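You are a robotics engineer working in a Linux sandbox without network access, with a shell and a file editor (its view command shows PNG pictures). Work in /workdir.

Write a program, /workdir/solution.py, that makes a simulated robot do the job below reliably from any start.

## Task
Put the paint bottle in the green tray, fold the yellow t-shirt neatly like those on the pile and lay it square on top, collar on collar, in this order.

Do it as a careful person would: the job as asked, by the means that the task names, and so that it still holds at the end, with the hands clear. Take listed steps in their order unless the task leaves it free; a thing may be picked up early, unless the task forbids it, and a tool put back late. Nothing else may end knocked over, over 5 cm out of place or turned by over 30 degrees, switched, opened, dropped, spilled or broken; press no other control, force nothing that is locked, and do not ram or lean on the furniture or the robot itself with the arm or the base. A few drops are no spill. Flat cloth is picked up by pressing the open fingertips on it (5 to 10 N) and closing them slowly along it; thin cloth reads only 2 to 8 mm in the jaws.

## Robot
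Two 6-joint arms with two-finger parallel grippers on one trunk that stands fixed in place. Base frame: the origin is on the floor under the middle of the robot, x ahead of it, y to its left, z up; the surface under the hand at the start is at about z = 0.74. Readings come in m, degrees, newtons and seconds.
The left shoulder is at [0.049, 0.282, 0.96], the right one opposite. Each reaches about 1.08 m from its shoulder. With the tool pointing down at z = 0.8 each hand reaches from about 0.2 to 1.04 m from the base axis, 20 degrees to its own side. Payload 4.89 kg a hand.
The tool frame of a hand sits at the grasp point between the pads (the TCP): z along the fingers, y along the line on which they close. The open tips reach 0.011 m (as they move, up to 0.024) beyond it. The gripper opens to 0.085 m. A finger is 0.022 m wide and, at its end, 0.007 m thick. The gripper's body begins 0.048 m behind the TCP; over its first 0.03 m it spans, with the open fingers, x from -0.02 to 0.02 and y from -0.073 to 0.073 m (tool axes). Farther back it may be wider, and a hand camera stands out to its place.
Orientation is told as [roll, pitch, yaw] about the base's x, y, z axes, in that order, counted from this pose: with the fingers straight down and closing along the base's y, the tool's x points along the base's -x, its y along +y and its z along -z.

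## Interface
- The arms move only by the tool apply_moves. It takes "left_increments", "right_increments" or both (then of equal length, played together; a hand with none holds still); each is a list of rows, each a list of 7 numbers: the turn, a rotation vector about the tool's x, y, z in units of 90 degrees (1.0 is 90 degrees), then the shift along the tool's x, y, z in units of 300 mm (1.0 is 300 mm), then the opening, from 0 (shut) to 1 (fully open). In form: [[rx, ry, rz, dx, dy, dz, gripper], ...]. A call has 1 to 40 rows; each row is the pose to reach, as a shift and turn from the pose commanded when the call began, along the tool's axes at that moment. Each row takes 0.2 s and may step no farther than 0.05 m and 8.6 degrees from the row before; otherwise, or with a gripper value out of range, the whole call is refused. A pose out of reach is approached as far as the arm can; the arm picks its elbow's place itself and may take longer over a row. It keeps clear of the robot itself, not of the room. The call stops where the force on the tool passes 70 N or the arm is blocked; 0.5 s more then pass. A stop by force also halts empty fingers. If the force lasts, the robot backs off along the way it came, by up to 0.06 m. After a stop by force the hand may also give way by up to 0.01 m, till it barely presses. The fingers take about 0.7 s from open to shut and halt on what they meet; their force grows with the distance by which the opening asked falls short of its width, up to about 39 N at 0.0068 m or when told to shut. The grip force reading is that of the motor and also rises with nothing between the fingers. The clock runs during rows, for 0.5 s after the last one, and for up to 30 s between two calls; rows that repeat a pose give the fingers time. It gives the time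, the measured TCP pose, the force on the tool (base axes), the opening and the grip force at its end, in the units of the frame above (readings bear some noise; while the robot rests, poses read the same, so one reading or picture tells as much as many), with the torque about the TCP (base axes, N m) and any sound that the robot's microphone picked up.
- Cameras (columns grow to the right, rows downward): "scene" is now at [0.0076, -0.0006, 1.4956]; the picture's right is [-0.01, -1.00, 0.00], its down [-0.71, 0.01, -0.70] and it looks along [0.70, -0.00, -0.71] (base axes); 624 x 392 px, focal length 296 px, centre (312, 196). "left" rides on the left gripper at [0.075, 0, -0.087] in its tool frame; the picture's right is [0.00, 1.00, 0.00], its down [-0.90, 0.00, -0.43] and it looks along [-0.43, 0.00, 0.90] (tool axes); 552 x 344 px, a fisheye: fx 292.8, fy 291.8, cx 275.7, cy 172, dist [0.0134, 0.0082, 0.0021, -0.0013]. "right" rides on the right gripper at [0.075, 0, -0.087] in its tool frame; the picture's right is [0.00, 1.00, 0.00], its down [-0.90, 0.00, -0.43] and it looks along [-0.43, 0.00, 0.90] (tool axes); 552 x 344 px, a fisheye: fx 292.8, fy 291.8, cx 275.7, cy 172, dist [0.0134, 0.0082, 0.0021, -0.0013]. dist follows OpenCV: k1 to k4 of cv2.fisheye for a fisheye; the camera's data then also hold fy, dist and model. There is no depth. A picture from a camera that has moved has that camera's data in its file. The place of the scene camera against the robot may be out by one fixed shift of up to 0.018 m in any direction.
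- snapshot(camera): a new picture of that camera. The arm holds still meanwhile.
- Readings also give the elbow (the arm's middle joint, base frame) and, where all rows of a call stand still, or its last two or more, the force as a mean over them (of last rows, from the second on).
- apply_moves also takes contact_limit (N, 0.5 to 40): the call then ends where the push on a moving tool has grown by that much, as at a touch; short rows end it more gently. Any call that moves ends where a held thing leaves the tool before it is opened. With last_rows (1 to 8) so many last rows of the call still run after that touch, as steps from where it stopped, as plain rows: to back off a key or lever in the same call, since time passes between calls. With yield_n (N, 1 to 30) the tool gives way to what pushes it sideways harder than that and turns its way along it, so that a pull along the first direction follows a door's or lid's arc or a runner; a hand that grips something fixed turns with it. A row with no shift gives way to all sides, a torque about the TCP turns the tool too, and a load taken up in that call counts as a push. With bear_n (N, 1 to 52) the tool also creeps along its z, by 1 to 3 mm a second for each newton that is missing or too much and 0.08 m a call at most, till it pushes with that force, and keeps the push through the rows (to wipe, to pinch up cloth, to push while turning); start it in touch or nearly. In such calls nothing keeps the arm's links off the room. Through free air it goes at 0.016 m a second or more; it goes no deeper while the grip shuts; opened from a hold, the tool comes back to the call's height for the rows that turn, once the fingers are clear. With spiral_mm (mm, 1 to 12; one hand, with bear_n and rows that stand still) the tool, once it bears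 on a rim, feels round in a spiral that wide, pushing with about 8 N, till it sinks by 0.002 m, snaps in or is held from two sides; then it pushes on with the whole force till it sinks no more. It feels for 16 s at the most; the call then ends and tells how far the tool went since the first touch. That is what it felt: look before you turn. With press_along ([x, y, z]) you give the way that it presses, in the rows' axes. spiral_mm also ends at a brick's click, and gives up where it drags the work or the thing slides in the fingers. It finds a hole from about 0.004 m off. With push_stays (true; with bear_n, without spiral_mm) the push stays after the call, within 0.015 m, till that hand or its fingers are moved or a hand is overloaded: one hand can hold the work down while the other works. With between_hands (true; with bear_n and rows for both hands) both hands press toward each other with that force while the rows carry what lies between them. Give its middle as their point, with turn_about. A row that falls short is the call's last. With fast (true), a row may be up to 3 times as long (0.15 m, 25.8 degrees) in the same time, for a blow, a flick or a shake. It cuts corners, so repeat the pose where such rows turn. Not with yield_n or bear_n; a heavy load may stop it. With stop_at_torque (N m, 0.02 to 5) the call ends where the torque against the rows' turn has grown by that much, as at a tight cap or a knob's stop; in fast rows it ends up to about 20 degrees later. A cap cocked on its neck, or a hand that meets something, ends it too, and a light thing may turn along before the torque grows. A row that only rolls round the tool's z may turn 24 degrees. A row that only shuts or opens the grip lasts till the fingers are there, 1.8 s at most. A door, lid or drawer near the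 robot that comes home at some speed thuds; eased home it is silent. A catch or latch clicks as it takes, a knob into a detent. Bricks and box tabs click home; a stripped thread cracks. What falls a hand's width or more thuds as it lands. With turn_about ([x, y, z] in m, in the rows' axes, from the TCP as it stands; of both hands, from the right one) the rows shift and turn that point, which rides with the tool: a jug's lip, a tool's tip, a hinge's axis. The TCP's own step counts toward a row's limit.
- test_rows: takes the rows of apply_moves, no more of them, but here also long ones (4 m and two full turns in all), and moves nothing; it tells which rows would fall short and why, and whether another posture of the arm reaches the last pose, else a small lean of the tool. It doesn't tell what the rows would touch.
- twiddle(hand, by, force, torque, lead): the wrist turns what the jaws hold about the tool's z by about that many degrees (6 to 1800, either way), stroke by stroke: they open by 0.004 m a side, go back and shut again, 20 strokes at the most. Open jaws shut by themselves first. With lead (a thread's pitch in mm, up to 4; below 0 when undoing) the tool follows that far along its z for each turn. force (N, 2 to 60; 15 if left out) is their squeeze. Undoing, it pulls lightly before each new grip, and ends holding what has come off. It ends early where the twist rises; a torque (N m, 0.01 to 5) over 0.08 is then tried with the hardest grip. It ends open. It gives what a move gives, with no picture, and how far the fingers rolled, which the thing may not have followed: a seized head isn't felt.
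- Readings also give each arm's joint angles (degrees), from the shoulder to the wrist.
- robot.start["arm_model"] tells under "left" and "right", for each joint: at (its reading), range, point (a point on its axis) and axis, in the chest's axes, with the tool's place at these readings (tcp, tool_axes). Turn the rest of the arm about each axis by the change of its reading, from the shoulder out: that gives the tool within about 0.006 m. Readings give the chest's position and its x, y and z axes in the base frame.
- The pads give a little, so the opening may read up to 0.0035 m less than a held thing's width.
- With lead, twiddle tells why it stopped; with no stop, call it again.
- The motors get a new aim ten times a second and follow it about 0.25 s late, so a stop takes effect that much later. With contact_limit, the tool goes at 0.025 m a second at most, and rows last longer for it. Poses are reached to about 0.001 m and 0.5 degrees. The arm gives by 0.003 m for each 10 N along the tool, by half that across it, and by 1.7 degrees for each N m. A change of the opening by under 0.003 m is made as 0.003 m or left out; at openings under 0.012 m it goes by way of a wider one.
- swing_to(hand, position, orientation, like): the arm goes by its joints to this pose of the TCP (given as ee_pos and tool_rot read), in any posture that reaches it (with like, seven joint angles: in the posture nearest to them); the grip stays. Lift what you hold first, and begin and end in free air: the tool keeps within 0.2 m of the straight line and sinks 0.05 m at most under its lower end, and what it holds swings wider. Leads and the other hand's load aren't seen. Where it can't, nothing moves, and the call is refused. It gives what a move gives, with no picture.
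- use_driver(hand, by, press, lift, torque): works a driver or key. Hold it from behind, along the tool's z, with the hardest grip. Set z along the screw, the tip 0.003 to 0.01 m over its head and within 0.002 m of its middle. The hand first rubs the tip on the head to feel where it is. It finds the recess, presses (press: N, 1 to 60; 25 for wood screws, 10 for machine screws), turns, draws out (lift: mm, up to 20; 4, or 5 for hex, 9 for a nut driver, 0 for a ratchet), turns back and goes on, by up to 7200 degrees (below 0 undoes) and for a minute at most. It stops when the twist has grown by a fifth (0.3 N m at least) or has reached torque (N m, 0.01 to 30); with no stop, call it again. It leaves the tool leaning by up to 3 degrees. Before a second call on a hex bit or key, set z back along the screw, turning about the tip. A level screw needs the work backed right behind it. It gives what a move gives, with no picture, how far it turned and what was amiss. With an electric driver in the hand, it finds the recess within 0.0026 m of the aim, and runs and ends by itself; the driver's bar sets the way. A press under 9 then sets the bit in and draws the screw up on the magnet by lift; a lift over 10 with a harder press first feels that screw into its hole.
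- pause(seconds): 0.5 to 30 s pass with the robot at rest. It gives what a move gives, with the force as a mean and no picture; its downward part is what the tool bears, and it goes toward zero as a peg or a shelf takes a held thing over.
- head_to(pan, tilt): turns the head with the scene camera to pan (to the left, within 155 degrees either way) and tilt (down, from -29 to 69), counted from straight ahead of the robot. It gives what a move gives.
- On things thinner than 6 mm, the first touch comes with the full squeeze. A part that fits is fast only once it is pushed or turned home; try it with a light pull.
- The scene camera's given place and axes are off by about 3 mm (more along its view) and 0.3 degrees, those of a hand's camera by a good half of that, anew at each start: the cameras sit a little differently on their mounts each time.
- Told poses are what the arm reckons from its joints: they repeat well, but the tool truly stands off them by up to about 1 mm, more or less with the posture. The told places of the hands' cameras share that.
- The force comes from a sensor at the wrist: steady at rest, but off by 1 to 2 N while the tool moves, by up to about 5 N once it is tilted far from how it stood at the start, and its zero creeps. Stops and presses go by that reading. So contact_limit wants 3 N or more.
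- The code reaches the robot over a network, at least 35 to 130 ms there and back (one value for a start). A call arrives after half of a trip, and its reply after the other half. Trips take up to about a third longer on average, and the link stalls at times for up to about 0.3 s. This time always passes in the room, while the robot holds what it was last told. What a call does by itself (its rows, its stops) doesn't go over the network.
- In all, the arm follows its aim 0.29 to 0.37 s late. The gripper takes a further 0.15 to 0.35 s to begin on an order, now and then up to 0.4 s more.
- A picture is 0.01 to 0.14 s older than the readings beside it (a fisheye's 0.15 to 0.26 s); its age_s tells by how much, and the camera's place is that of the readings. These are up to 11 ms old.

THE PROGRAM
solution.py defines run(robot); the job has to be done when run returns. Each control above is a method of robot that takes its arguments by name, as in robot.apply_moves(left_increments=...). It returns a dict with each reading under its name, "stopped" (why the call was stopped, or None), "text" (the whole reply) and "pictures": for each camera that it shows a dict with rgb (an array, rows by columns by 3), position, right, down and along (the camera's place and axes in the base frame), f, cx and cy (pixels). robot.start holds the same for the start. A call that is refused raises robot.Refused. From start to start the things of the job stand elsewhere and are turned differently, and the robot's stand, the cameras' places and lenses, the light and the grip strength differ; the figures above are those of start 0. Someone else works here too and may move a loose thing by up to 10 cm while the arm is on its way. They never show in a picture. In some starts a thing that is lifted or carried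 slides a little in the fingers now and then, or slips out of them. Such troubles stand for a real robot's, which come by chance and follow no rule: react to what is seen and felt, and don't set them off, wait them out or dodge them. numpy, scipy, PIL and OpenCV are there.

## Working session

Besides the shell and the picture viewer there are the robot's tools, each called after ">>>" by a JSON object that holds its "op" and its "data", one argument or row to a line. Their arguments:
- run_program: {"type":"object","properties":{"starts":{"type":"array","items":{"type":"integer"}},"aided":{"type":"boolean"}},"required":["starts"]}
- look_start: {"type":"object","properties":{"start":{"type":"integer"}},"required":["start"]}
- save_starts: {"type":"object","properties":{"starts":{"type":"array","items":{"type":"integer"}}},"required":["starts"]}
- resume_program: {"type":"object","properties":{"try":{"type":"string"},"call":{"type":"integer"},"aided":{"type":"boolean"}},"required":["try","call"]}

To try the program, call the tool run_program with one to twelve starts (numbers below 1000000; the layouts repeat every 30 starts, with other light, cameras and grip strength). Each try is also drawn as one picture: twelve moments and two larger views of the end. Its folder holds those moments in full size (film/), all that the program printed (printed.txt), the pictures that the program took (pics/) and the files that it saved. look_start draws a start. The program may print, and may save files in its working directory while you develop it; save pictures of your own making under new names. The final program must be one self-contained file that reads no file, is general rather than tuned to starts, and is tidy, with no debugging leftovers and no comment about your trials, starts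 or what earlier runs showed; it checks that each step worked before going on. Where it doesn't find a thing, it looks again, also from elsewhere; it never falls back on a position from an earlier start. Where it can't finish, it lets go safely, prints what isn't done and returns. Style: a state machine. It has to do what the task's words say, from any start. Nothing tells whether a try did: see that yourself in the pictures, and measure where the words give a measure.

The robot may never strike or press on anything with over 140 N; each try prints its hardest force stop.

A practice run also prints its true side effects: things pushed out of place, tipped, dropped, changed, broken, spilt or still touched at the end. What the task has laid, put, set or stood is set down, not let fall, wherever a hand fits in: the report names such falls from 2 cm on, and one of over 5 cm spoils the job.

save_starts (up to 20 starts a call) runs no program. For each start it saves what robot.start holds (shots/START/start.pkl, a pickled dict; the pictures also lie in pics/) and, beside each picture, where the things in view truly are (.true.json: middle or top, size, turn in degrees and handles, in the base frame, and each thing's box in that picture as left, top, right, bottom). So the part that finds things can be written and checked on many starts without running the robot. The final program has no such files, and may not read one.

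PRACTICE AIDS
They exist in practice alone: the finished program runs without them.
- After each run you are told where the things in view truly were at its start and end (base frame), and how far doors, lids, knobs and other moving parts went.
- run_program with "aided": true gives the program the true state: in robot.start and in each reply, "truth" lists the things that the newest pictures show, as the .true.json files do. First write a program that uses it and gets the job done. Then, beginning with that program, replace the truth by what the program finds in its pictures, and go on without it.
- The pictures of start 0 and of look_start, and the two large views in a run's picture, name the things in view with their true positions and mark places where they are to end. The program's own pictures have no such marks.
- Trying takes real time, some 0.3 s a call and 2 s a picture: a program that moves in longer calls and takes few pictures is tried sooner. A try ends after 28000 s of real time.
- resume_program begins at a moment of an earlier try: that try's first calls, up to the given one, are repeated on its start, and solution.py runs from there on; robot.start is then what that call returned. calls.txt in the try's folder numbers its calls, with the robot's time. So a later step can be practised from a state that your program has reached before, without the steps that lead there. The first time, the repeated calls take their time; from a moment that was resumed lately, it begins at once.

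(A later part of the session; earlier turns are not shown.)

```bash
cd /workdir && cat src/a_base.py src/b_see.py
```

```text
"""Put the paint bottle in the green tray, fold the yellow t-shirt and lay it on the pile.

The shirt stays face up throughout. Both hands fold its sides under, then its lower half. The
right hand slides the packet behind the pile's collar end and draws it up onto the pile by its
fold. Each state of the job begins with a look at what the state before it has left.
"""
from collections import Counter
from dataclasses import dataclass, replace
from itertools import product
from typing import NamedTuple

import cv2
import numpy as np
from scipy.spatial.transform import Rotation

UP = np.array([0.0, 0.0, 1.0])
TABLE = 0.74

HANDS = ("left", "right")
SIDE = {"left": 1, "right": -1}
ARM_BASE = {hand: np.array([0.06, 0.42 * SIDE[hand], 0.96]) for hand in HANDS}
ARM_SPAN = 0.81
ARM_OFFSET = 0.134
WRIST_RANGE = 169
TOOL_DOWN = np.diag([-1.0, 1.0, -1.0])
CAMERA_IN_TOOL = np.array([0.075, 0.0, -0.087])
OPEN = 0.085
TRAVEL_HEIGHT = TABLE + 0.19
CLOTH_FORCE = 6

# The openings that the fingers read when they grip cloth, and the paint bottle's body.
CLOTH_GAPS, BODY_GAPS = (0.0015, 0.02), (0.0355, 0.045)


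class Setback(Exception):
    """A step went wrong in a way that a new look and another try may mend."""


class Impasse(Exception):
    """The job cannot go on."""


# ------------------------------------------------------------------------------------- geometry

def heading(degrees):
    return np.array([np.cos(np.radians(degrees)), np.sin(np.radians(degrees)), 0.0])


def bearing(vector):
    return np.degrees(np.arctan2(vector[1], vector[0]))


def wrap(degrees):
    return (degrees + 180) % 360 - 180


@dataclass(frozen=True, order=True)
class Place:
    """A frame on the table: u runs along its yaw, v to the left of that."""
    x: float
    y: float
    yaw: float

    def at(self, u=0.0, v=0.0, height=0.0):
        origin = np.array([self.x, self.y, TABLE + height])
        return origin + u * heading(self.yaw) + v * heading(self.yaw + 90)

    def moved(self, u=0.0, v=0.0):
        return Place(*self.at(u, v)[:2], self.yaw)

    def facing(self, yaw):
        return Place(self.x, self.y, wrap(yaw))

    def local(self, other):
        offset = other.at() - self.at()
        return offset @ heading(self.yaw), offset @ heading(self.yaw + 90)

    def distance(self, other):
        return np.hypot(*self.local(other))

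    def lean(self, degrees, toward=0.0):
        return degrees * heading(self.yaw + toward)


class Pose(NamedTuple):
    """A hand's pose. The yaw is not wrapped, so it also tells which way the wrist is wound.

    The lean is a level vector: the fingers are tipped toward it by its length in degrees.
    """
    tcp: np.ndarray
    yaw: float
    lean: np.ndarray
    gap: float

    @property
    def axes(self):
        tip_over = Rotation.from_rotvec(np.radians(np.cross(self.lean, UP)))
        return (tip_over * Rotation.from_euler("z", self.yaw, degrees=True)).as_matrix() @ TOOL_DOWN

    def shifted(self, offset):
        return self._replace(tcp=self.tcp + offset)

    def withdrawn(self, length):
        return self.shifted(-length * self.axes[:, 2])

    def opened(self, gap):
        return self._replace(gap=gap)

    def closed_by(self, share):
        """With the fingers shut by a share and their ends kept at the same depth."""
        gap = self.gap * (1 - share)
        return self.opened(gap).withdrawn(finger_length(gap) - finger_length(self.gap))

    def toward(self, other, share):
        return Pose(*(a + share * (b - a) for a, b in zip(self, other)))


def finger_length(gap):
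    """How far the finger ends reach beyond the TCP."""
    return 0.024 - 2.65 * max(0.0, gap - 0.015) ** 2


def tips_at(point, yaw, lean, gap=0.0):
    """The pose that has the finger ends' middle over a point and their lowest edge at its height."""
    pose = Pose(point, yaw, lean, gap).withdrawn(finger_length(gap))
    slope = np.abs(pose.axes[2])
    return pose.shifted((0.011 * slope[0] + 0.007 * slope[1]) * UP)


def azimuth(hand, point):
    """The direction of the plane that the arm bends in when its wrist is over a point."""
    way = point - ARM_BASE[hand]
    return bearing(way) + SIDE[hand] * np.degrees(np.arcsin(min(1.0, ARM_OFFSET / np.hypot(*way[:2]))))


def camera_on_top(hand, direction, lean):
    """Yaw and lean that tip the fingers toward a direction with the camera on their upper side."""
    return direction + SIDE[hand] * 180, lean * heading(direction)


def outward(hand, point, lean):
    """The same, tipped away from the shoulder."""
    return camera_on_top(hand, azimuth(hand, point) - SIDE[hand] * 15, lean)


def overstretch(hand, pose):
    """By how much the way to the first wrist joint is longer than the upper arm and forearm."""
    fingers = pose.axes[:, 2]
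    wrist = pose.tcp - 0.242 * fingers
    across = heading(azimuth(hand, wrist) + 90)
    link = np.cross(fingers, across)
    joint = wrist - 0.1 * link / np.linalg.norm(link) + SIDE[hand] * ARM_OFFSET * across
    return np.linalg.norm(joint - ARM_BASE[hand]) - ARM_SPAN


def reaches(hand, *poses):
    return all(overstretch(hand, pose) <= 0
               and abs(azimuth(hand, pose.withdrawn(0.242).tcp) - pose.yaw) <= WRIST_RANGE for pose in poses)


def first_in_reach(hand, paths):
    """The first of some lists of poses that the hand reaches throughout, or None."""
    return next((path for path in paths if reaches(hand, *path)), None)


def raised(hand, pose, rise):
    """The pose higher up, and drawn in if the reach needs it."""
    pose = pose.shifted(rise * UP)
    return pose.shifted(-1.2 * max(0.0, overstretch(hand, pose)) * heading(azimuth(hand, pose.tcp)))


def above(hand, pose):
    return raised(hand, pose, max(0.0, TRAVEL_HEIGHT - pose.tcp[2]))


# ----------------------------------------------------------------------------------------- arms

class Arms:
    """Plays paths of absolute poses through the robot's relative rows."""

    def __init__(self, robot):
        self.robot = robot
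        self.reading = robot.start
        self.pose = {hand: Pose(UP, 0.0, 0 * UP, min(OPEN, self.gap(hand))) for hand in HANDS}
        for hand in HANDS:
            self.measure(hand)

    def gap(self, hand):
        return self.reading[hand + "_finger_gap"]

    def holds(self, hand, gaps):
        return self.pose[hand].gap < gaps[0] < self.gap(hand) < gaps[1]

    def measure(self, hand):
        """Take the measured pose for the commanded one."""
        tcp = np.array(self.reading[hand + "_ee_pos"])
        turn = Rotation.from_euler("xyz", self.reading[hand + "_tool_rot"], degrees=True)
        fingers = turn.apply(-UP)
        lean = np.degrees(np.arccos(min(1.0, -fingers[2]))) * heading(bearing(fingers))
        level = Rotation.from_rotvec(np.radians(np.cross(UP, lean))) * turn
        wound = azimuth(hand, tcp - 0.242 * fingers) + SIDE[hand] * self.reading[hand + "_joint angles"][-1]
        yaw = wound + wrap(bearing(level.apply(heading(0))) - wound)
        self.pose[hand] = Pose(tcp, yaw, lean, self.pose[hand].gap)

    def row(self, hand, pose):
        start = self.pose[hand]
        turn = Rotation.from_matrix(start.axes.T @ pose.axes).as_rotvec() / (np.pi / 2)
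        shift = start.axes.T @ (pose.tcp - start.tcp) / 0.3
        return [float(x) for x in (*turn, *shift, np.clip(pose.gap / OPEN, 0, 1))]

    def move(self, *legs, step=0.04, turn=7.5, **options):
        """Go through legs, each {hand: pose}. Returns why the move was stopped, or None."""
        now = {hand: self.pose[hand] for hand in HANDS if any(hand in leg for leg in legs)}
        path = []
        for leg in legs:
            goal = {**now, **leg}
            rows = max(max(np.linalg.norm(goal[h].tcp - now[h].tcp) / step,
                           (abs(goal[h].yaw - now[h].yaw) + np.linalg.norm(goal[h].lean - now[h].lean)) / turn)
                       for h in now)
            rows = max(1, int(np.ceil(rows)))
            path += [{h: now[h].toward(goal[h], (k + 1) / rows) for h in now} for k in range(rows)]
            now = goal
        for first in range(0, len(path), 40):
            part = path[first:first + 40]
            increments = {h + "_increments": [self.row(h, poses[h]) for poses in part] for h in now}
            self.reading = self.robot.apply_moves(**increments, **options)
            self.pose.update(part[-1])
            if self.reading["stopped"]:
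                break
        for hand in now:
            missed = np.linalg.norm(self.pose[hand].tcp - self.reading[hand + "_ee_pos"]) > 0.008
            if missed or self.reading["stopped"] or "bear_n" in options:
                self.measure(hand)
        return self.reading["stopped"]

    def go(self, *legs, **options):
        """A move that is meant to run to its end."""
        stopped = self.move(*legs, **options)
        if stopped:
            raise Setback(stopped)

    def travel(self, **poses):
        """Bring empty hands over everything to poses in free air, in turn. A hand with none parks."""
        legs = [{hand: above(hand, self.pose[hand]) for hand in HANDS}]
        for hand in HANDS:
            if hand not in poses:
                spot = np.array([0.55, 0.5 * SIDE[hand], TABLE + 0.26])
                legs.append({hand: Pose(spot, 60.0 * SIDE[hand], 0 * UP, OPEN)})
        self.go(*legs, *[{hand: above(hand, pose)} for hand, pose in poses.items()], poses)

    def picture(self, hand):
        self.reading = self.robot.pause(seconds=0.5)
        self.measure(hand)
        return self.robot.snapshot(camera=hand)["pictures"][hand]

    def look_down(self, place, height):
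        """A picture from as nearly above a place as a hand can bring its camera."""
        hand = "left" if place.y > 0.1 else "right"
        for short in np.arange(0.0, 0.5, 0.01):
            camera = place.at(height=height) - short * heading(bearing(place.at() - ARM_BASE[hand]))
            pose = Pose(camera, *outward(hand, camera, 15 + np.degrees(np.arctan2(short, height))), OPEN)
            pose = pose.shifted(-pose.axes @ CAMERA_IN_TOOL)
            if reaches(hand, pose):
                self.travel(**{hand: pose})
                return self.picture(hand)
        raise Impasse("a thing is too far away to look at")

    def press(self, poses, force=CLOTH_FORCE):
        """Come down on cloth at poses that just touch it, and bear on it."""
        self.go(*[{h: raised(h, pose, rise) for h, pose in poses.items()} for rise in (0.05, 0.015, 0.0)])
        self.go(*[poses] * 3, bear_n=force)

    def stroke(self, path, force=CLOTH_FORCE):
        """Press the right hand's fingers on cloth and take them along a path at that depth."""
        self.travel(right=raised("right", path[0], 0.06))
        self.press({"right": path[0]}, force)
        sunk = self.pose["right"].tcp - path[0].tcp - 0.0005 * force * UP
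        self.go(*({"right": pose.shifted(sunk)} for pose in path), step=0.015, turn=4)

    def pinch(self, poses, drift=0 * UP):
        """Press the open fingertips on cloth and close them along it, their middle going by drift."""
        self.press(poses)
        for _ in range(2):
            start = {h: self.pose[h].opened(min(poses[h].gap, self.gap(h))) for h in poses}
            rows = int(max(pose.gap for pose in start.values()) / 0.006) + 1
            shares = np.minimum(1.0, np.arange(1, rows + 3) / rows)
            legs = [{h: pose.closed_by(share).shifted(share * drift + 0.0002 * k * pose.axes[:, 1])
                     for h, pose in start.items()} for k, share in enumerate(shares)]
            if not self.move(*legs, bear_n=CLOTH_FORCE):
                break
            drift = 0 * UP
        self.check_cloth(poses)

    def check_cloth(self, hands):
        if not all(self.holds(hand, CLOTH_GAPS) for hand in hands):
            raise Setback("the cloth is not in the fingers")

    def release(self, hands, back, gap=0.04):
        """Open the fingers while they draw back out of the fold that they have laid, then rise."""
        start = {hand: self.pose[hand] for hand in hands}
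        stages = [(1 / 3, 0.001), (2 / 3, 0.002), (1, 0.003), (1, 0.005), (1, 0.008), (1, 0.06)]
        if self.move(*[{h: pose.shifted(share * back + rise * UP).opened(share * gap) for h, pose in start.items()}
                       for share, rise in stages], step=0.025):
            self.let_go()

    def let_go(self):
        """Lower what is held till it rests, open the fingers and rise."""
        for hand in HANDS:
            self.measure(hand)
        holding = [hand for hand in HANDS if self.holds(hand, CLOTH_GAPS) or self.holds(hand, BODY_GAPS)]
        if holding:
            self.move({h: self.pose[h].shifted((TABLE + 0.03 - self.pose[h].tcp[2]) * UP) for h in holding},
                      step=0.01, contact_limit=5)
        self.move(*[{h: self.pose[h].opened(max(0.06, self.pose[h].gap)) for h in HANDS}] * 4)
        self.move({hand: above(hand, self.pose[hand]) for hand in HANDS})


# ------------------------------------------------------------------------------------ perception

def mirrored(half, middle=0.0):
    return np.array(half + [(u, -v) for u, v in reversed(half)]) - (middle, 0.0)


# Outlines as (u, v) about their middles. The hem lies HEM before the shirt's middle.
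HEM = 0.178
SLEEVE_END = 0.215
COLLAR = [(0.345, 0.055), (0.356, 0.047), (0.343, 0.025)]
SHIRT = mirrored([(0.0, 0.135), (0.204, 0.135), (0.19, 0.172), (0.266, SLEEVE_END), (0.336, 0.08)] + COLLAR, HEM)
STRIP = mirrored([(0.0, 0.078), (0.337, 0.073)] + COLLAR, HEM)
PACKET = mirrored([(-0.086, 0.068), (-0.074, 0.079), (0.064, 0.081), (0.078, 0.066)])
TRAY = mirrored([(-0.075, 0.055), (0.075, 0.055)])

# How high the outlines of the folded things lie.
PACKET_LEVEL, PILE_LEVEL, STACK_LEVEL = 0.012, 0.033, 0.048

# The bottle's parts from the foot up: heights and radii at both ends, and how red the part is.
# The label covers only a share of the body.
BOTTLE_RADIUS = 0.019
BOTTLE_PARTS = [((0.0, 0.012), (0.019, 0.019), 1.0), ((0.012, 0.061), (0.0195, 0.0195), 0.35),
                ((0.061, 0.066), (0.019, 0.019), 1.0), ((0.066, 0.082), (0.019, 0.013), 1.0),
                ((0.082, 0.1), (0.013, 0.013), 0.0)]


@dataclass(frozen=True, order=True)
class Bottle(Place):
    """The bottle's middle; if it lies, the yaw points to its cap."""
    upright: bool


@dataclass(frozen=True, order=True)
class Folded(Place):
    """The middle of a folded shirt, with the yaw toward its collar, its size, print and border."""
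    length: float
    width: float
    mark: Place
    border: list

    def border_from(self, place):
        """The u and v of the border in a place's frame."""
        return np.transpose([place.local(point) for point in self.border])


def project(picture, points):
    """Where points lie in a picture of a hand's fisheye camera."""
    offset = points - np.array(picture["position"])
    x, y, z = (offset @ np.array(picture[axis]) for axis in ("right", "down", "along"))
    radius = np.hypot(x, y) + 1e-9
    angle = np.arctan2(radius, z)
    scale = angle * np.polyval([*picture["dist"][::-1], 1.0], angle ** 2) / radius
    column = picture["cx"] + picture["f"] * x * scale
    row = picture["cy"] + picture["fy"] * y * scale
    return (column - 0.5).astype(np.float32), (row - 0.5).astype(np.float32)


class TopView:
    """A picture redrawn on a square of a level plane, with rows along u and columns along v."""

    def __init__(self, picture, place, half, height, pixel=0.002):
        self.place, self.height, self.pixel, self.middle = place, height, pixel, int(round(half / pixel))
        steps = (np.arange(2 * self.middle + 1) - self.middle) * pixel
        self.u, self.v = np.meshgrid(steps, steps, indexing="ij")
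        points = place.at(self.u[..., None], self.v[..., None], height)
        smooth = cv2.GaussianBlur(np.asarray(picture["rgb"], np.float32), (0, 0), 0.7)
        red, green, blue = cv2.split(cv2.remap(smooth, *project(picture, points), cv2.INTER_LINEAR))
        self.warmth, self.blueness = red - green, blue - red
        self.redness = np.maximum(0, red - 2 * green + np.minimum(green, blue))
        self.green = (green > red + 25) & (green > blue + 15)
        self.table = (blue > red + 12) & (blue > 60) & ~self.green
        light = np.median(blue[self.table]) if self.table.any() else 150
        self.cloth = (red > blue - 4) & (red > 0.9 * green) & (green > 0.78 * red) & (red > 0.7 * light)

    def spot(self, row, column):
        return self.place.moved((row - self.middle) * self.pixel, (column - self.middle) * self.pixel)

    def fill(self, points, half):
        """A mask of the given half width in pixels with a polygon of (u, v) about its middle."""
        corners = np.round((points[:, ::-1] / self.pixel + half) * 16).astype(np.int32)
        return cv2.fillPoly(np.zeros((2 * half + 1,) * 2, np.uint8), [corners], 1, shift=4)

    def peak(self, evidence, template, allowed=True):
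        response = cv2.filter2D(evidence, -1, template, borderType=cv2.BORDER_CONSTANT) * allowed
        row, column = np.unravel_index(np.argmax(response), response.shape)
        return float(response[row, column]), self.spot(row, column)

    def match(self, inside, outline, yaws, slack, allowed=True):
        """Fit an outline to the border between a mask and the table. Gives (score up to 1, place)."""
        evidence = inside.astype(np.float32) - self.table
        half = int((np.linalg.norm(outline, axis=1).max() + 3 * slack) / self.pixel)

        def attempt(yaw):
            turn = Rotation.from_euler("z", yaw - self.place.yaw, degrees=True).as_matrix()[:2, :2]
            mask = self.fill(outline @ turn.T, half)
            depth = (cv2.distanceTransform(mask, cv2.DIST_L2, 5)
                     - cv2.distanceTransform(1 - mask, cv2.DIST_L2, 5)) * self.pixel / slack
            template = depth * np.exp(-depth ** 2 / 2)
            score, spot = self.peak(evidence, template / np.abs(template).sum(), allowed)
            return score, spot.facing(yaw)

        coarse = max(attempt(yaw) for yaw in yaws)[1].yaw
        near = [attempt(coarse + turn) for turn in range(-5, 6)]
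        curve = np.polyfit(range(-5, 6), [score for score, _ in near], 2)
        return attempt(coarse + np.clip(-curve[1] / (2 * curve[0]), -5, 5)) if curve[0] < 0 else max(near)

    def cloth_border(self):
        """The u and v of the border of the largest patch of cloth."""
        mask = cv2.morphologyEx(self.cloth.astype(np.uint8), cv2.MORPH_OPEN, np.ones((5, 5)))
        borders = cv2.findContours(mask, cv2.RETR_EXTERNAL, cv2.CHAIN_APPROX_NONE)[0]
        columns, rows = max(borders, key=cv2.contourArea)[:, 0].T
        return self.u[rows, columns], self.v[rows, columns]


def below_camera(picture):
    return Place(*picture["position"][:2], 0.0)


def find_spread(picture, outline, height, slack):
    """The middle of the flat shirt or of the strip, with the yaw toward the collar."""
    view = TopView(picture, below_camera(picture), 0.6, height, 0.004)
    rough = view.match(view.cloth, outline, range(0, 360, 6), 0.013)[1]
    view = TopView(picture, rough, 0.28, height)
    score, place = view.match(view.cloth, outline, [rough.yaw], slack)
    return place if score > 0.6 else None


def find_print(picture, near, height):
    """The middle between the red and the blue hand, with the yaw toward the collar."""
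    view = TopView(picture, near, 0.07, height, 0.001)
    on_cloth = cv2.morphologyEx(view.cloth.astype(np.uint8), cv2.MORPH_CLOSE, np.ones((41, 41))) > 0
    palm = cv2.getStructuringElement(cv2.MORPH_ELLIPSE, (23, 23)).astype(np.float32)
    central = on_cloth & (np.hypot(view.u, view.v) < 0.062)
    (red_score, red), (blue_score, blue) = (view.peak(tint, palm / palm.sum(), central)
                                            for tint in (view.warmth, view.blueness))
    if min(red_score, blue_score) < 12 or not 0.035 < red.distance(blue) < 0.065:
        return None
    return Place(*(red.at() + blue.at())[:2] / 2, wrap(bearing(red.at() - blue.at()) - 90))


def find_folded(picture, height, not_at=None):
    view = TopView(picture, below_camera(picture), 0.62, height, 0.004)
    allowed = True
    if not_at:
        u, v = view.place.local(not_at)
        allowed = np.hypot(view.u - u, view.v - v) > 0.13
    rough = view.match(view.cloth, PACKET, range(0, 180, 6), 0.013, allowed)[1]
    mark = find_print(picture, rough, height + 0.008)
    if mark is None:
        return None
    view = TopView(picture, rough.facing(mark.yaw), 0.14, height, 0.001)
    score, place = view.match(view.cloth, PACKET, mark.yaw + np.arange(-12, 13, 4), 0.011)
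    if score < 0.55:
        return None
    u, v = TopView(picture, place, 0.14, height, 0.001).cloth_border()
    fold, collar = u[np.abs(v) < 0.02].min(), u.max()
    border = [place.moved(*point) for point in zip(u, v)]
    return Folded(*place.at((fold + collar) / 2)[:2], place.yaw, collar - fold, np.ptp(v), mark, border)


def find_tray(picture, least=0.6):
    """The tray's middle, with the yaw along its long side."""
    view = TopView(picture, below_camera(picture), 0.6, 0.014, 0.003)
    score, tray = view.match(view.green, TRAY, range(0, 180, 8), 0.008)
    return tray if score > least else None


def bottle_parts(picture, bottle, height):
    """The outlines of the bottle's parts as seen on a level plane, farthest first."""
    camera = np.array(picture["position"])
    along, across = (UP, heading(bottle.yaw)) if bottle.upright else (heading(bottle.yaw), UP)
    foot = bottle.at() if bottle.upright else bottle.at(-0.05, 0, BOTTLE_RADIUS)
    angles = np.linspace(0, 2 * np.pi, 20, endpoint=False)[:, None]
    ring = np.cos(angles) * across + np.sin(angles) * np.cross(along, across)
    parts = []
    for ends, radii, red in BOTTLE_PARTS:
        rays = np.vstack([foot + end * along + radius * ring for end, radius in zip(ends, radii)]) - camera
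        flat = camera + rays * (TABLE + height - camera[2]) / rays[:, 2:] - bottle.at()
        hull = cv2.convexHull(flat[:, :2].astype(np.float32))[:, 0]
        parts.append((np.linalg.norm(rays.mean(axis=0)), hull, red))
    return [part[1:] for part in sorted(parts, key=lambda part: -part[0])]


def match_bottle(picture, view, guess):
    """Shift a guess to where the view's red fits the bottle's best. Gives (correlation, bottle)."""
    half = int(0.07 / view.pixel)
    template = np.zeros((2 * half + 1,) * 2, np.float32)
    for hull, red in bottle_parts(picture, guess, view.height):
        template[view.fill(hull, half) > 0] = red
    response = cv2.matchTemplate(view.redness, cv2.GaussianBlur(template, (0, 0), 1.0), cv2.TM_CCOEFF_NORMED)
    row, column = np.unravel_index(np.argmax(response), response.shape)
    spot = view.spot(row + half, column + half)
    return float(response[row, column]), replace(guess, x=spot.x, y=spot.y)


def find_bottle(picture):
    """Try a standing and a lying bottle at each red patch of about the right size."""
    view = TopView(picture, below_camera(picture), 0.5, 0.04)
    patches = cv2.dilate((view.redness > 55).astype(np.uint8), np.ones((7, 7)))
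    _, _, stats, middles = cv2.connectedComponentsWithStats(patches)
    fits = [(0.0, None)]
    for area, (column, row) in zip(stats[1:, cv2.CC_STAT_AREA], middles[1:]):
        if 100 < area < 2500:
            spot = view.spot(row, column)
            for upright, height, yaws in ((True, 0.06, [0]), (False, BOTTLE_RADIUS, range(-180, 180, 10))):
                wide = TopView(picture, spot, 0.12, height)
                rough = max(match_bottle(picture, wide, Bottle(spot.x, spot.y, yaw, upright)) for yaw in yaws)[1]
                fits.append(match_bottle(picture, TopView(picture, rough.facing(0), 0.08, height, 0.001), rough))
    score, bottle = max(fits, key=lambda fit: fit[0])
    return bottle if score > 0.74 else None
```

```bash
cd /workdir && cat src/c_job.py
```

```text
# ---------------------------------------------------------------------------------------- paths

# The bottle is carried high enough to clear the tray's rim even if it slides down in the fingers.
GRIP_HEIGHT, LYING_GRIP_HEIGHT, CARRY_HEIGHT = 0.05, 0.031, 0.055

# This opening is firm on the bottle's body, and too wide to wedge its shoulder or cap if it slips.
BOTTLE_GAP = 0.033

# For each hand: how far from the hem it holds, the fold lines to the right and left of the
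# shirt's middle there, and the way it leans to keep clear of the other hand.
SIDE_FOLDS = {"left": (0.018, 0.064, 0.084, -45), "right": (0.316, 0.074, 0.078, 15)}
SIDE_DRIFT = (-0.02, -0.015)

# The cross fold: where the hands pinch and how widely, and how high and far they take the cloth.
HALF_U, HALF_V, HALF_GAP = 0.17, 0.048, 0.06
HALF_SLIDE, HALF_LIFT, HALF_FORTH, HALF_BACK = 0.04, 0.095, 0.02, 0.17

# The packet passes this far beside the pile's middle, and then behind the pile.
LANE = 0.19
BERTHS = (0.225, 0.21)
SLIDE_TWIST = 3

# The draw onto the pile: how far from the fold and left of the middle the hand pinches, how
# widely, and how high it goes.
DRAW_BITE, DRAW_ASIDE, DRAW_GAP, DRAW_HEIGHT = 0.03, 0.004, 0.034, 0.108

# Where a shirt's middle lies from its print, and how high the stack is under a press.
PRINT_BACK, PRINT_ASIDE, PRINT_TWIST, STACK_TOP = 0.027, 0.002, 2, 0.049

# A longer nudge of the shirt than this would drag the pile along.
LONGEST_NUDGE = 0.05

# What overhangs a side of the pile by more than this is pushed in, at this height.
MOST_OVERHANG, TUCK_HEIGHT = 0.012, 0.042


def bottle_hold(hand, place, lean, height=CARRY_HEIGHT):
    """The pose that holds the upright bottle with its foot at a height over a place."""
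    point = place.at(height=GRIP_HEIGHT + height)
    return Pose(point, *outward(hand, point, lean), BOTTLE_GAP)


def bottle_grip(hand, bottle, lean):
    """The grip after which the hand, brought to the given lean, has the bottle upright."""
    if bottle.upright:
        return bottle_hold(hand, bottle, lean, 0.0)
    away = azimuth(hand, bottle.at())
    to_foot = away + wrap(bottle.yaw + 180 - away)
    return Pose(bottle.at(height=LYING_GRIP_HEIGHT), to_foot, (90 - lean) * heading(to_foot), BOTTLE_GAP)


def bottle_carrier(bottle, goals):
    """The hand and lean that take the bottle to the first goal that can be reached, and that goal."""
    for goal, lean, hand in product(goals, (45, 55) if bottle.upright else (55, 65, 75), ("right", "left")):
        grip = bottle_grip(hand, bottle, lean)
        if reaches(hand, grip, grip.withdrawn(0.07), bottle_hold(hand, bottle, lean), bottle_hold(hand, goal, lean)):
            return hand, lean, goal
    raise Impasse("the paint bottle is out of reach")


def side_path(hand, shirt, shift, lean):
    """Pinch on the right fold line, hang the shirt, lay its left flap down and turn it over that.

    The right flap hangs below the fingers and so ends up underneath as well.
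    """
    u, right, left, toward = SIDE_FOLDS[hand]
    hem = shirt.moved(-HEM)
    first, last = hem.lean(lean), hem.lean(max(30, lean), toward)
    crease = shift + left
    hang = crease - (SLEEVE_END - left) - 0.04
    top, width = 0.212 + right, right + left - 0.024
    points = [(hang, top - 0.02), (hang - 0.005, top), (hang + 0.01, top - 0.022), (crease + 0.012, width + 0.003)]
    points += [(crease - (width + 0.005) * np.sin(angle), 0.012 + (width - 0.012) * np.cos(angle))
               for angle in np.radians(np.arange(10, 91, 10))]
    return [tips_at(hem.at(u, -right, 0.004), hem.yaw, first, 0.04),
            tips_at(hem.at(u, 0.01 - right, 0.06), hem.yaw, 0.6 * first + 0.4 * last),
            tips_at(hem.at(u, 0.03 - right, 0.15), hem.yaw, last),
            *(tips_at(hem.at(u + SIDE_DRIFT[0], v, height), hem.yaw, last) for v, height in points)]


def side_paths(shirt, bottle, pile):
    """Both hands' paths and the strip's place, with room beside it for the cross fold."""
    least, most = shirt.local(pile)[1] + 0.26, shirt.local(bottle)[1] - 0.24
    wanted = np.clip(0.0, least - SIDE_DRIFT[1], most - SIDE_DRIFT[1])
    shifts = wanted + np.array(sorted(np.arange(-0.1, 0.05, 0.01), key=abs))
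    for (least_lean, most_lean), shift in product(((8, 30), (32, 36), (38, 44)), shifts):
        strip = shirt.moved(SIDE_DRIFT[0], SIDE_DRIFT[1] + shift)
        for lean in range(least_lean, most_lean + 1, 2):
            paths = {"left": side_path("left", shirt, shift, max(8, lean - 6)),
                     "right": side_path("right", shirt, shift, lean)}
            if all(reaches(hand, *paths[hand], *half_path(hand, strip)) for hand in HANDS):
                return paths, strip
    raise Impasse("the t-shirt is out of reach")


def half_path(hand, strip):
    """Pinch halfway along the strip, lift it and lay the collar half back over the lower one."""
    hem, v, yaw = strip.moved(-HEM), HALF_V * SIDE[hand], strip.yaw - 90 * SIDE[hand]
    inward = strip.lean(28, -90 * SIDE[hand])
    start = HALF_U + HALF_SLIDE
    end = start + HALF_FORTH - HALF_BACK
    points = [(start, 0.006, 14), (start, 0.05, 14), (start + 0.3 * HALF_FORTH, HALF_LIFT, 18),
              (start + HALF_FORTH, HALF_LIFT, 18), (end + HALF_LIFT + 0.01, HALF_LIFT - 0.005, 22),
              (end + 0.025, 0.04, 22), (end, 0.018, 22)]
    return [tips_at(hem.at(HALF_U - 0.03, 0.1 * SIDE[hand], 0.12), yaw, inward, HALF_GAP),
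            tips_at(hem.at(HALF_U, v, 0.004), yaw, inward, HALF_GAP),
            *(tips_at(hem.at(u, v, height), yaw, inward + strip.lean(lean)) for u, height, lean in points)]


def slide_path(places, holds=((0.0, 44), (-0.03, 44), (-0.055, 50))):
    """The open right hand on the packet at each of its places, turning with it; None if out of reach.

    Each of the holds tells where along the packet the hand presses and how far it may lean there.
    """
    def path(u, lean, aside):
        turn = azimuth("right", places[0].at(u)) + aside - places[0].yaw
        return [tips_at(place.at(u, 0, 0.006), *camera_on_top("right", place.yaw + turn, lean), OPEN)
                for place in places]

    return first_in_reach("right", (path(u, lean, aside) for u, most_lean in holds
                                    for lean in range(26, most_lean + 1, 2) for aside in range(12, 70, 4)))


def draw_path(packet, pile, most_lean=38):
    """Pinch the packet's fold and draw it up on the pile, high enough not to drag the pile along."""
    fold, line = packet.moved(DRAW_BITE - packet.length / 2, DRAW_ASIDE), pile.moved(0, DRAW_ASIDE)
    end = DRAW_BITE - 0.015 - pile.length / 2

    def path(lean):
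        poses = [(fold.at(0, 0, 0.025), max(15, lean + 2)), (fold.at(-0.01, 0, 0.8 * DRAW_HEIGHT), max(30, lean + 2)),
                 (line.at(0.12, 0, DRAW_HEIGHT), max(30, lean + 2)), (line.at(0, 0, DRAW_HEIGHT), 30),
                 (line.at(end + 0.02, 0, 0.072), 30), (line.at(end, 0, 0.058), 45)]
        return [tips_at(fold.at(-DRAW_GAP / 2, 0, 0.004), fold.yaw - 90, fold.lean(lean), DRAW_GAP),
                tips_at(fold.at(0, 0, 0.006), fold.yaw - 90, fold.lean(lean)),
                *(tips_at(point, pile.yaw - 90, pile.lean(tilt)) for point, tilt in poses)]

    return first_in_reach("right", map(path, range(8, most_lean + 1, 2)))


def stack_path(stops):
    """The right hand across the stack at each of some places and openings."""
    return first_in_reach("right", ([tips_at(place.at(height=STACK_TOP), place.yaw, place.lean(lean), gap)
                                     for place, gap in stops] for lean in range(6, 40, 2)))


def tuck_path(pile, u, v):
    """The shut right hand comes down beside an overhang and pushes it in over the pile's edge."""
    beside, inside = v + np.copysign(0.02, v), np.copysign(pile.width / 2 - 0.003, v)
    points = [(beside, 0.09), (beside, TUCK_HEIGHT), (inside, TUCK_HEIGHT), (beside, TUCK_HEIGHT), (beside, 0.09)]
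    return first_in_reach("right", ([tips_at(pile.at(u, *point), pile.yaw, pile.lean(lean)) for point in points]
                                    for lean in range(0, 40, 2)))


def berths(pile, packet):
    """How far behind the pile's middle the packet turns into the lane, and where it stops."""
    def handy(u, v=0.0):
        return slide_path([pile.moved(u, v)], holds=[(0.0, 28)])

    far, near = BERTHS
    roomy = handy(far) and draw_path(replace(packet, **vars(pile.moved(far))), pile, most_lean=16)
    stop = far if roomy else near
    return next((u for u in (stop, near, 0.2) if handy(u, LANE)), 0.195), stop


def berth_error(pile, packet):
    """How far the packet lies from its place behind the pile, in units of what does no harm."""
    u, v = pile.moved(berths(pile, packet)[1]).local(packet)
    return max(-u / 0.008, u / 0.02, abs(v) / 0.012, abs(wrap(packet.yaw - pile.yaw)) / 5)


def required(path):
    if path is None:
        raise Impasse("the folded t-shirt is out of reach")
    return path


# ------------------------------------------------------------------------------------------ job

TABLE_VIEWS = [Place(0.8, y, 0.0) for y in (-0.1, -0.45, 0.25, -0.7, 0.5)]
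MOST_VISITS, MOST_TOUCHES = 8, 5
NEAT = 0.025
PUT, FOLD, STACK = "put the paint bottle in the tray", "fold the t-shirt", "lay the t-shirt square on the pile"


class Job:
    """Each state is a method that returns the next state, or None when the job is done."""

    def __init__(self, robot):
        self.arms = Arms(robot)
        self.not_done = [PUT, FOLD, STACK]
        self.seen, self.visits = {}, Counter()
        self.finders = {
            "paint bottle": (find_bottle, 0.3),
            "tray": (find_tray, 0.3),
            "flat t-shirt": (lambda picture: find_spread(picture, SHIRT, 0.004, 0.008), 0.47),
            "strip": (lambda picture: find_spread(picture, STRIP, 0.01, 0.011), 0.47),
            "packet": (lambda picture: find_folded(picture, PACKET_LEVEL, self.seen["pile"]), 0.32),
            "pile": (lambda picture: find_folded(picture, PILE_LEVEL, self.seen.get("packet")), 0.34),
            "stack": (lambda picture: find_folded(picture, STACK_LEVEL), 0.36)}

    def search(self, name):
        """Look from above where a thing is expected, then from around there, then all along the table."""
        find, height = self.finders[name]
        near = self.seen[name].facing(0)
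        for place in [near, near.moved(0.02, 0.08), near.moved(-0.06, -0.08), *TABLE_VIEWS]:
            found = find(self.arms.look_down(place, height if place is near else height + 0.07))
            if found and found.distance(place) > 0.035:
                found = find(self.arms.look_down(found, height)) or found
            if found:
                self.seen[name] = found
                return found
        return None

    def locate(self, name):
        found = self.search(name)
        if found is None:
            raise Impasse(f"no {name} was found")
        return found

    def survey(self):
        missing = ["paint bottle", "tray", "flat t-shirt", "pile"]
        for height in (0.47, 0.36):
            for place in TABLE_VIEWS:
                picture = self.arms.look_down(place, height)
                self.seen.update({name: self.finders[name][0](picture) for name in missing})
                missing = [name for name in missing if self.seen[name] is None]
                if not missing:
                    return self.move_bottle
        raise Impasse(f"no {' and no '.join(missing)} was found")

    # The bottle

    def bottle_in_tray(self):
        tray, bottle = self.locate("tray"), self.locate("paint bottle")
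        u, v = tray.local(bottle)
        return bottle.upright and abs(u) < 0.055 and abs(v) < 0.035

    def move_bottle(self):
        if self.bottle_in_tray():
            self.not_done.remove(PUT)
            return self.fold_sides if self.not_done else self.park
        tray, bottle = self.seen["tray"], self.seen["paint bottle"]
        halfway = bottle.moved(*np.divide(bottle.local(tray), 2))
        hand, lean, goal = bottle_carrier(bottle, [tray, halfway, bottle])
        grip = bottle_grip(hand, bottle, lean)
        self.grip_bottle(hand, grip)
        self.carry(hand, raised(hand, grip, CARRY_HEIGHT))
        self.carry(hand, bottle_hold(hand, bottle, lean))
        if goal is tray:
            goal = self.carry_over_tray(hand, lean)
        else:
            self.carry_to(hand, goal, lean)
        self.set_down(hand, bottle_hold(hand, goal, lean, -0.008))
        return self.move_bottle

    def grip_bottle(self, hand, grip):
        """Look once more from close by, then come in along the fingers and close them."""
        self.arms.travel(**{hand: raised(hand, grip.opened(0.07).withdrawn(0.11), 0.0)})
        bottle = find_bottle(self.arms.picture(hand))
        if bottle and bottle.distance(self.seen["paint bottle"]) > 0.012:
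            self.seen["paint bottle"] = bottle
            raise Setback("the paint bottle is no longer where it was")
        self.arms.go({hand: grip.opened(0.07).withdrawn(0.07)}, {hand: grip.opened(0.07)}, step=0.01, contact_limit=7)
        self.carry(hand, grip)

    def carry(self, hand, pose, step=0.03):
        stopped = self.arms.move({hand: pose}, step=step)
        self.seen["paint bottle"] = Place(*self.arms.pose[hand].tcp[:2], 0.0)
        if stopped or not self.arms.holds(hand, BODY_GAPS):
            raise Setback(stopped or "the paint bottle's body is not in the fingers")

    def carry_to(self, hand, goal, lean):
        """Go slowly and in short legs, and check the hold after each."""
        start = self.seen["paint bottle"]
        legs = int(start.distance(goal) / 0.15) + 1
        for share in np.arange(1, legs + 1) / legs:
            self.carry(hand, bottle_hold(hand, start.moved(*share * np.array(start.local(goal))), lean), 0.01)

    def carry_over_tray(self, hand, lean):
        """Stop short of the tray, see where it stands now, and go over it."""
        tray, bottle = self.seen["tray"], self.seen["paint bottle"]
        beside = tray.facing(bearing(bottle.at() - tray.at())).moved(min(0.14, tray.distance(bottle)))
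        self.carry_to(hand, beside, lean)
        tray = self.seen["tray"] = find_tray(self.arms.picture(hand), least=0.35) or tray
        if not reaches(hand, bottle_hold(hand, tray, lean)):
            raise Setback("the tray is out of this hand's reach")
        self.carry_to(hand, tray, lean)
        return tray

    def set_down(self, hand, lowest):
        self.arms.move({hand: lowest}, step=0.004, contact_limit=4)
        resting = self.arms.pose[hand]
        self.arms.go({hand: resting.opened(0.045)}, {hand: resting.opened(0.07)},
                     {hand: resting.opened(0.07).withdrawn(0.07)})

    # The shirt

    def follow(self, paths, step):
        """Take cloth that the hands hold along their paths together."""
        self.arms.go(*(dict(zip(paths, poses)) for poses in zip(*paths.values())), step=step)
        self.arms.check_cloth(paths)

    def resume_fold(self, before, after):
        """The shirt as it is before a fold, or None if a try that was cut short may have made the fold."""
        return self.search(before) if after in self.seen else self.locate(before)

    def fold_sides(self):
        shirt = self.resume_fold("flat t-shirt", "strip")
        if shirt is None:
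            return self.fold_in_half
        paths, self.seen["strip"] = side_paths(shirt, self.seen["paint bottle"], self.seen["pile"])
        grips = {hand: path.pop(0) for hand, path in paths.items()}
        self.arms.travel(right=raised("right", grips["right"], 0.1),
                         left=raised("left", grips["left"].shifted(shirt.at(-0.04, 0.03) - shirt.at()), 0.1))
        self.arms.pinch(grips)
        self.follow(paths, 0.025)
        self.arms.release(HANDS, -0.0225 * heading(shirt.yaw + 90), 0.045)
        return self.fold_in_half

    def fold_in_half(self):
        strip = self.resume_fold("strip", "packet")
        if strip is None:
            return self.check_fold
        self.seen["packet"] = strip.moved(HALF_SLIDE + HALF_FORTH - HALF_BACK + 0.05)
        paths = {hand: half_path(hand, strip) for hand in ("right", "left")}
        self.arms.travel(**{hand: path.pop(0) for hand, path in paths.items()})
        self.arms.pinch({hand: path.pop(0) for hand, path in paths.items()})
        self.follow(paths, 0.025)
        self.arms.release(HANDS, -0.02 * heading(strip.yaw) + 0.007 * UP)
        return self.check_fold

    def check_fold(self):
        packet, pile = self.locate("packet"), self.locate("pile")
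        if max(abs(packet.length - pile.length), abs(packet.width - pile.width)) > 0.04:
            raise Impasse("the folded t-shirt is not the size of those on the pile")
        self.not_done.remove(FOLD)
        return self.slide_packet

    def slide_packet(self):
        """Slide the packet past the pile's side and in behind its collar end."""
        pile, packet = self.seen["pile"], self.locate("packet")
        if berth_error(pile, packet) < (1 if self.visits[self.slide_packet] < 6 else 1.6):
            return self.stack_packet
        entry, stop = berths(pile, packet)
        u, v = pile.local(packet)
        if v < 0.1:
            places = [packet, pile.moved(stop)]
        elif u > entry - 0.03:
            places = [packet, pile.moved(entry, v), pile.moved(stop).facing(pile.yaw + SLIDE_TWIST)]
        else:
            places = [packet, pile.moved(entry, LANE)]
        self.seen["packet"] = places[-1]
        self.arms.stroke(required(slide_path(places)))
        return self.slide_packet

    def packet_on_pile(self):
        packet = self.search("packet")
        return packet is None or packet.distance(self.seen["pile"]) < 0.115

    def stack_packet(self):
        """Draw the packet up on the pile, unless a try that was cut short has left it there."""
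        if "stack" in self.seen and self.packet_on_pile():
            return self.square_stack
        pile, packet = self.locate("pile"), self.locate("packet")
        if berth_error(pile, packet) > 2:
            return self.slide_packet
        path, self.seen["stack"] = required(draw_path(packet, pile)), pile
        self.arms.travel(right=raised("right", path[0], 0.07))
        self.arms.pinch({"right": path[0]}, (DRAW_GAP / 2 - 0.002) * heading(packet.yaw))
        self.follow({"right": path[2:]}, 0.015)
        self.arms.release(["right"], -0.026 * heading(pile.yaw) + 0.012 * UP)
        return self.square_stack

    def square_stack(self):
        """Slide the shirt on the pile till collar lies on collar, and push in what sticks out at a side."""
        stack, pile = self.locate("stack"), self.seen["pile"]
        shirt = stack.mark.facing(stack.mark.yaw - PRINT_TWIST).moved(PRINT_BACK, -PRINT_ASIDE)
        offset = max(shirt.moved(end).distance(pile.moved(end)) for end in (-0.05, 0.08))
        u, v = stack.border_from(pile)
        farthest = v[np.argmax(np.abs(v))]
        if offset > LONGEST_NUDGE:
            raise Impasse("the t-shirt lies only partly on the pile")
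        if self.visits[self.square_stack] > MOST_TOUCHES:
            return self.smooth_stack
        if offset > 0.008:
            self.arms.stroke(required(stack_path([(shirt.moved(0.01), OPEN), (pile.moved(0.01), OPEN)])), 3)
        elif abs(farthest) > pile.width / 2 + MOST_OVERHANG:
            path = required(tuck_path(pile, u[np.abs(v - farthest) < 0.004].mean(), farthest))
            self.arms.travel(right=path[0])
            self.arms.go(*({"right": pose} for pose in path[1:]), step=0.007)
        else:
            return self.smooth_stack
        return self.square_stack

    def smooth_stack(self):
        """Spread the fingers lightly over the ridge that the pinch has left."""
        ridge = self.seen["pile"].moved(-0.05)
        self.arms.stroke(required(stack_path([(ridge, gap) for gap in np.arange(0.045, 0.076, 0.005)])), 1.5)
        return self.check_stack

    def check_stack(self):
        """See that the shirt covers the pile, then once more that the bottle is in the tray."""
        stack, pile = self.locate("stack"), self.seen["pile"]
        u, v = stack.border_from(pile)
        overhang = max(np.abs(u).max() - pile.length / 2, np.abs(v).max() - pile.width / 2)
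        if max(overhang, stack.mark.distance(pile.mark)) > NEAT:
            raise Impasse("the t-shirt does not lie square on the pile")
        self.not_done = [PUT]
        return self.move_bottle

    def park(self):
        self.arms.travel()


def run(robot):
    job = Job(robot)
    state = job.survey
    try:
        while state:
            job.visits[state] += 1
            if job.visits[state] > MOST_VISITS:
                raise Impasse(f"{state.__name__} keeps failing")
            try:
                state = state()
            except Setback as setback:
                print(f"Trying again: {setback}")
                job.arms.let_go()
    except (Impasse, robot.Refused) as reason:
        print(f"Giving up: {reason}")
        job.arms.let_go()
    print("Not done: " + "; ".join(job.not_done) if job.not_done else "Done.")
```

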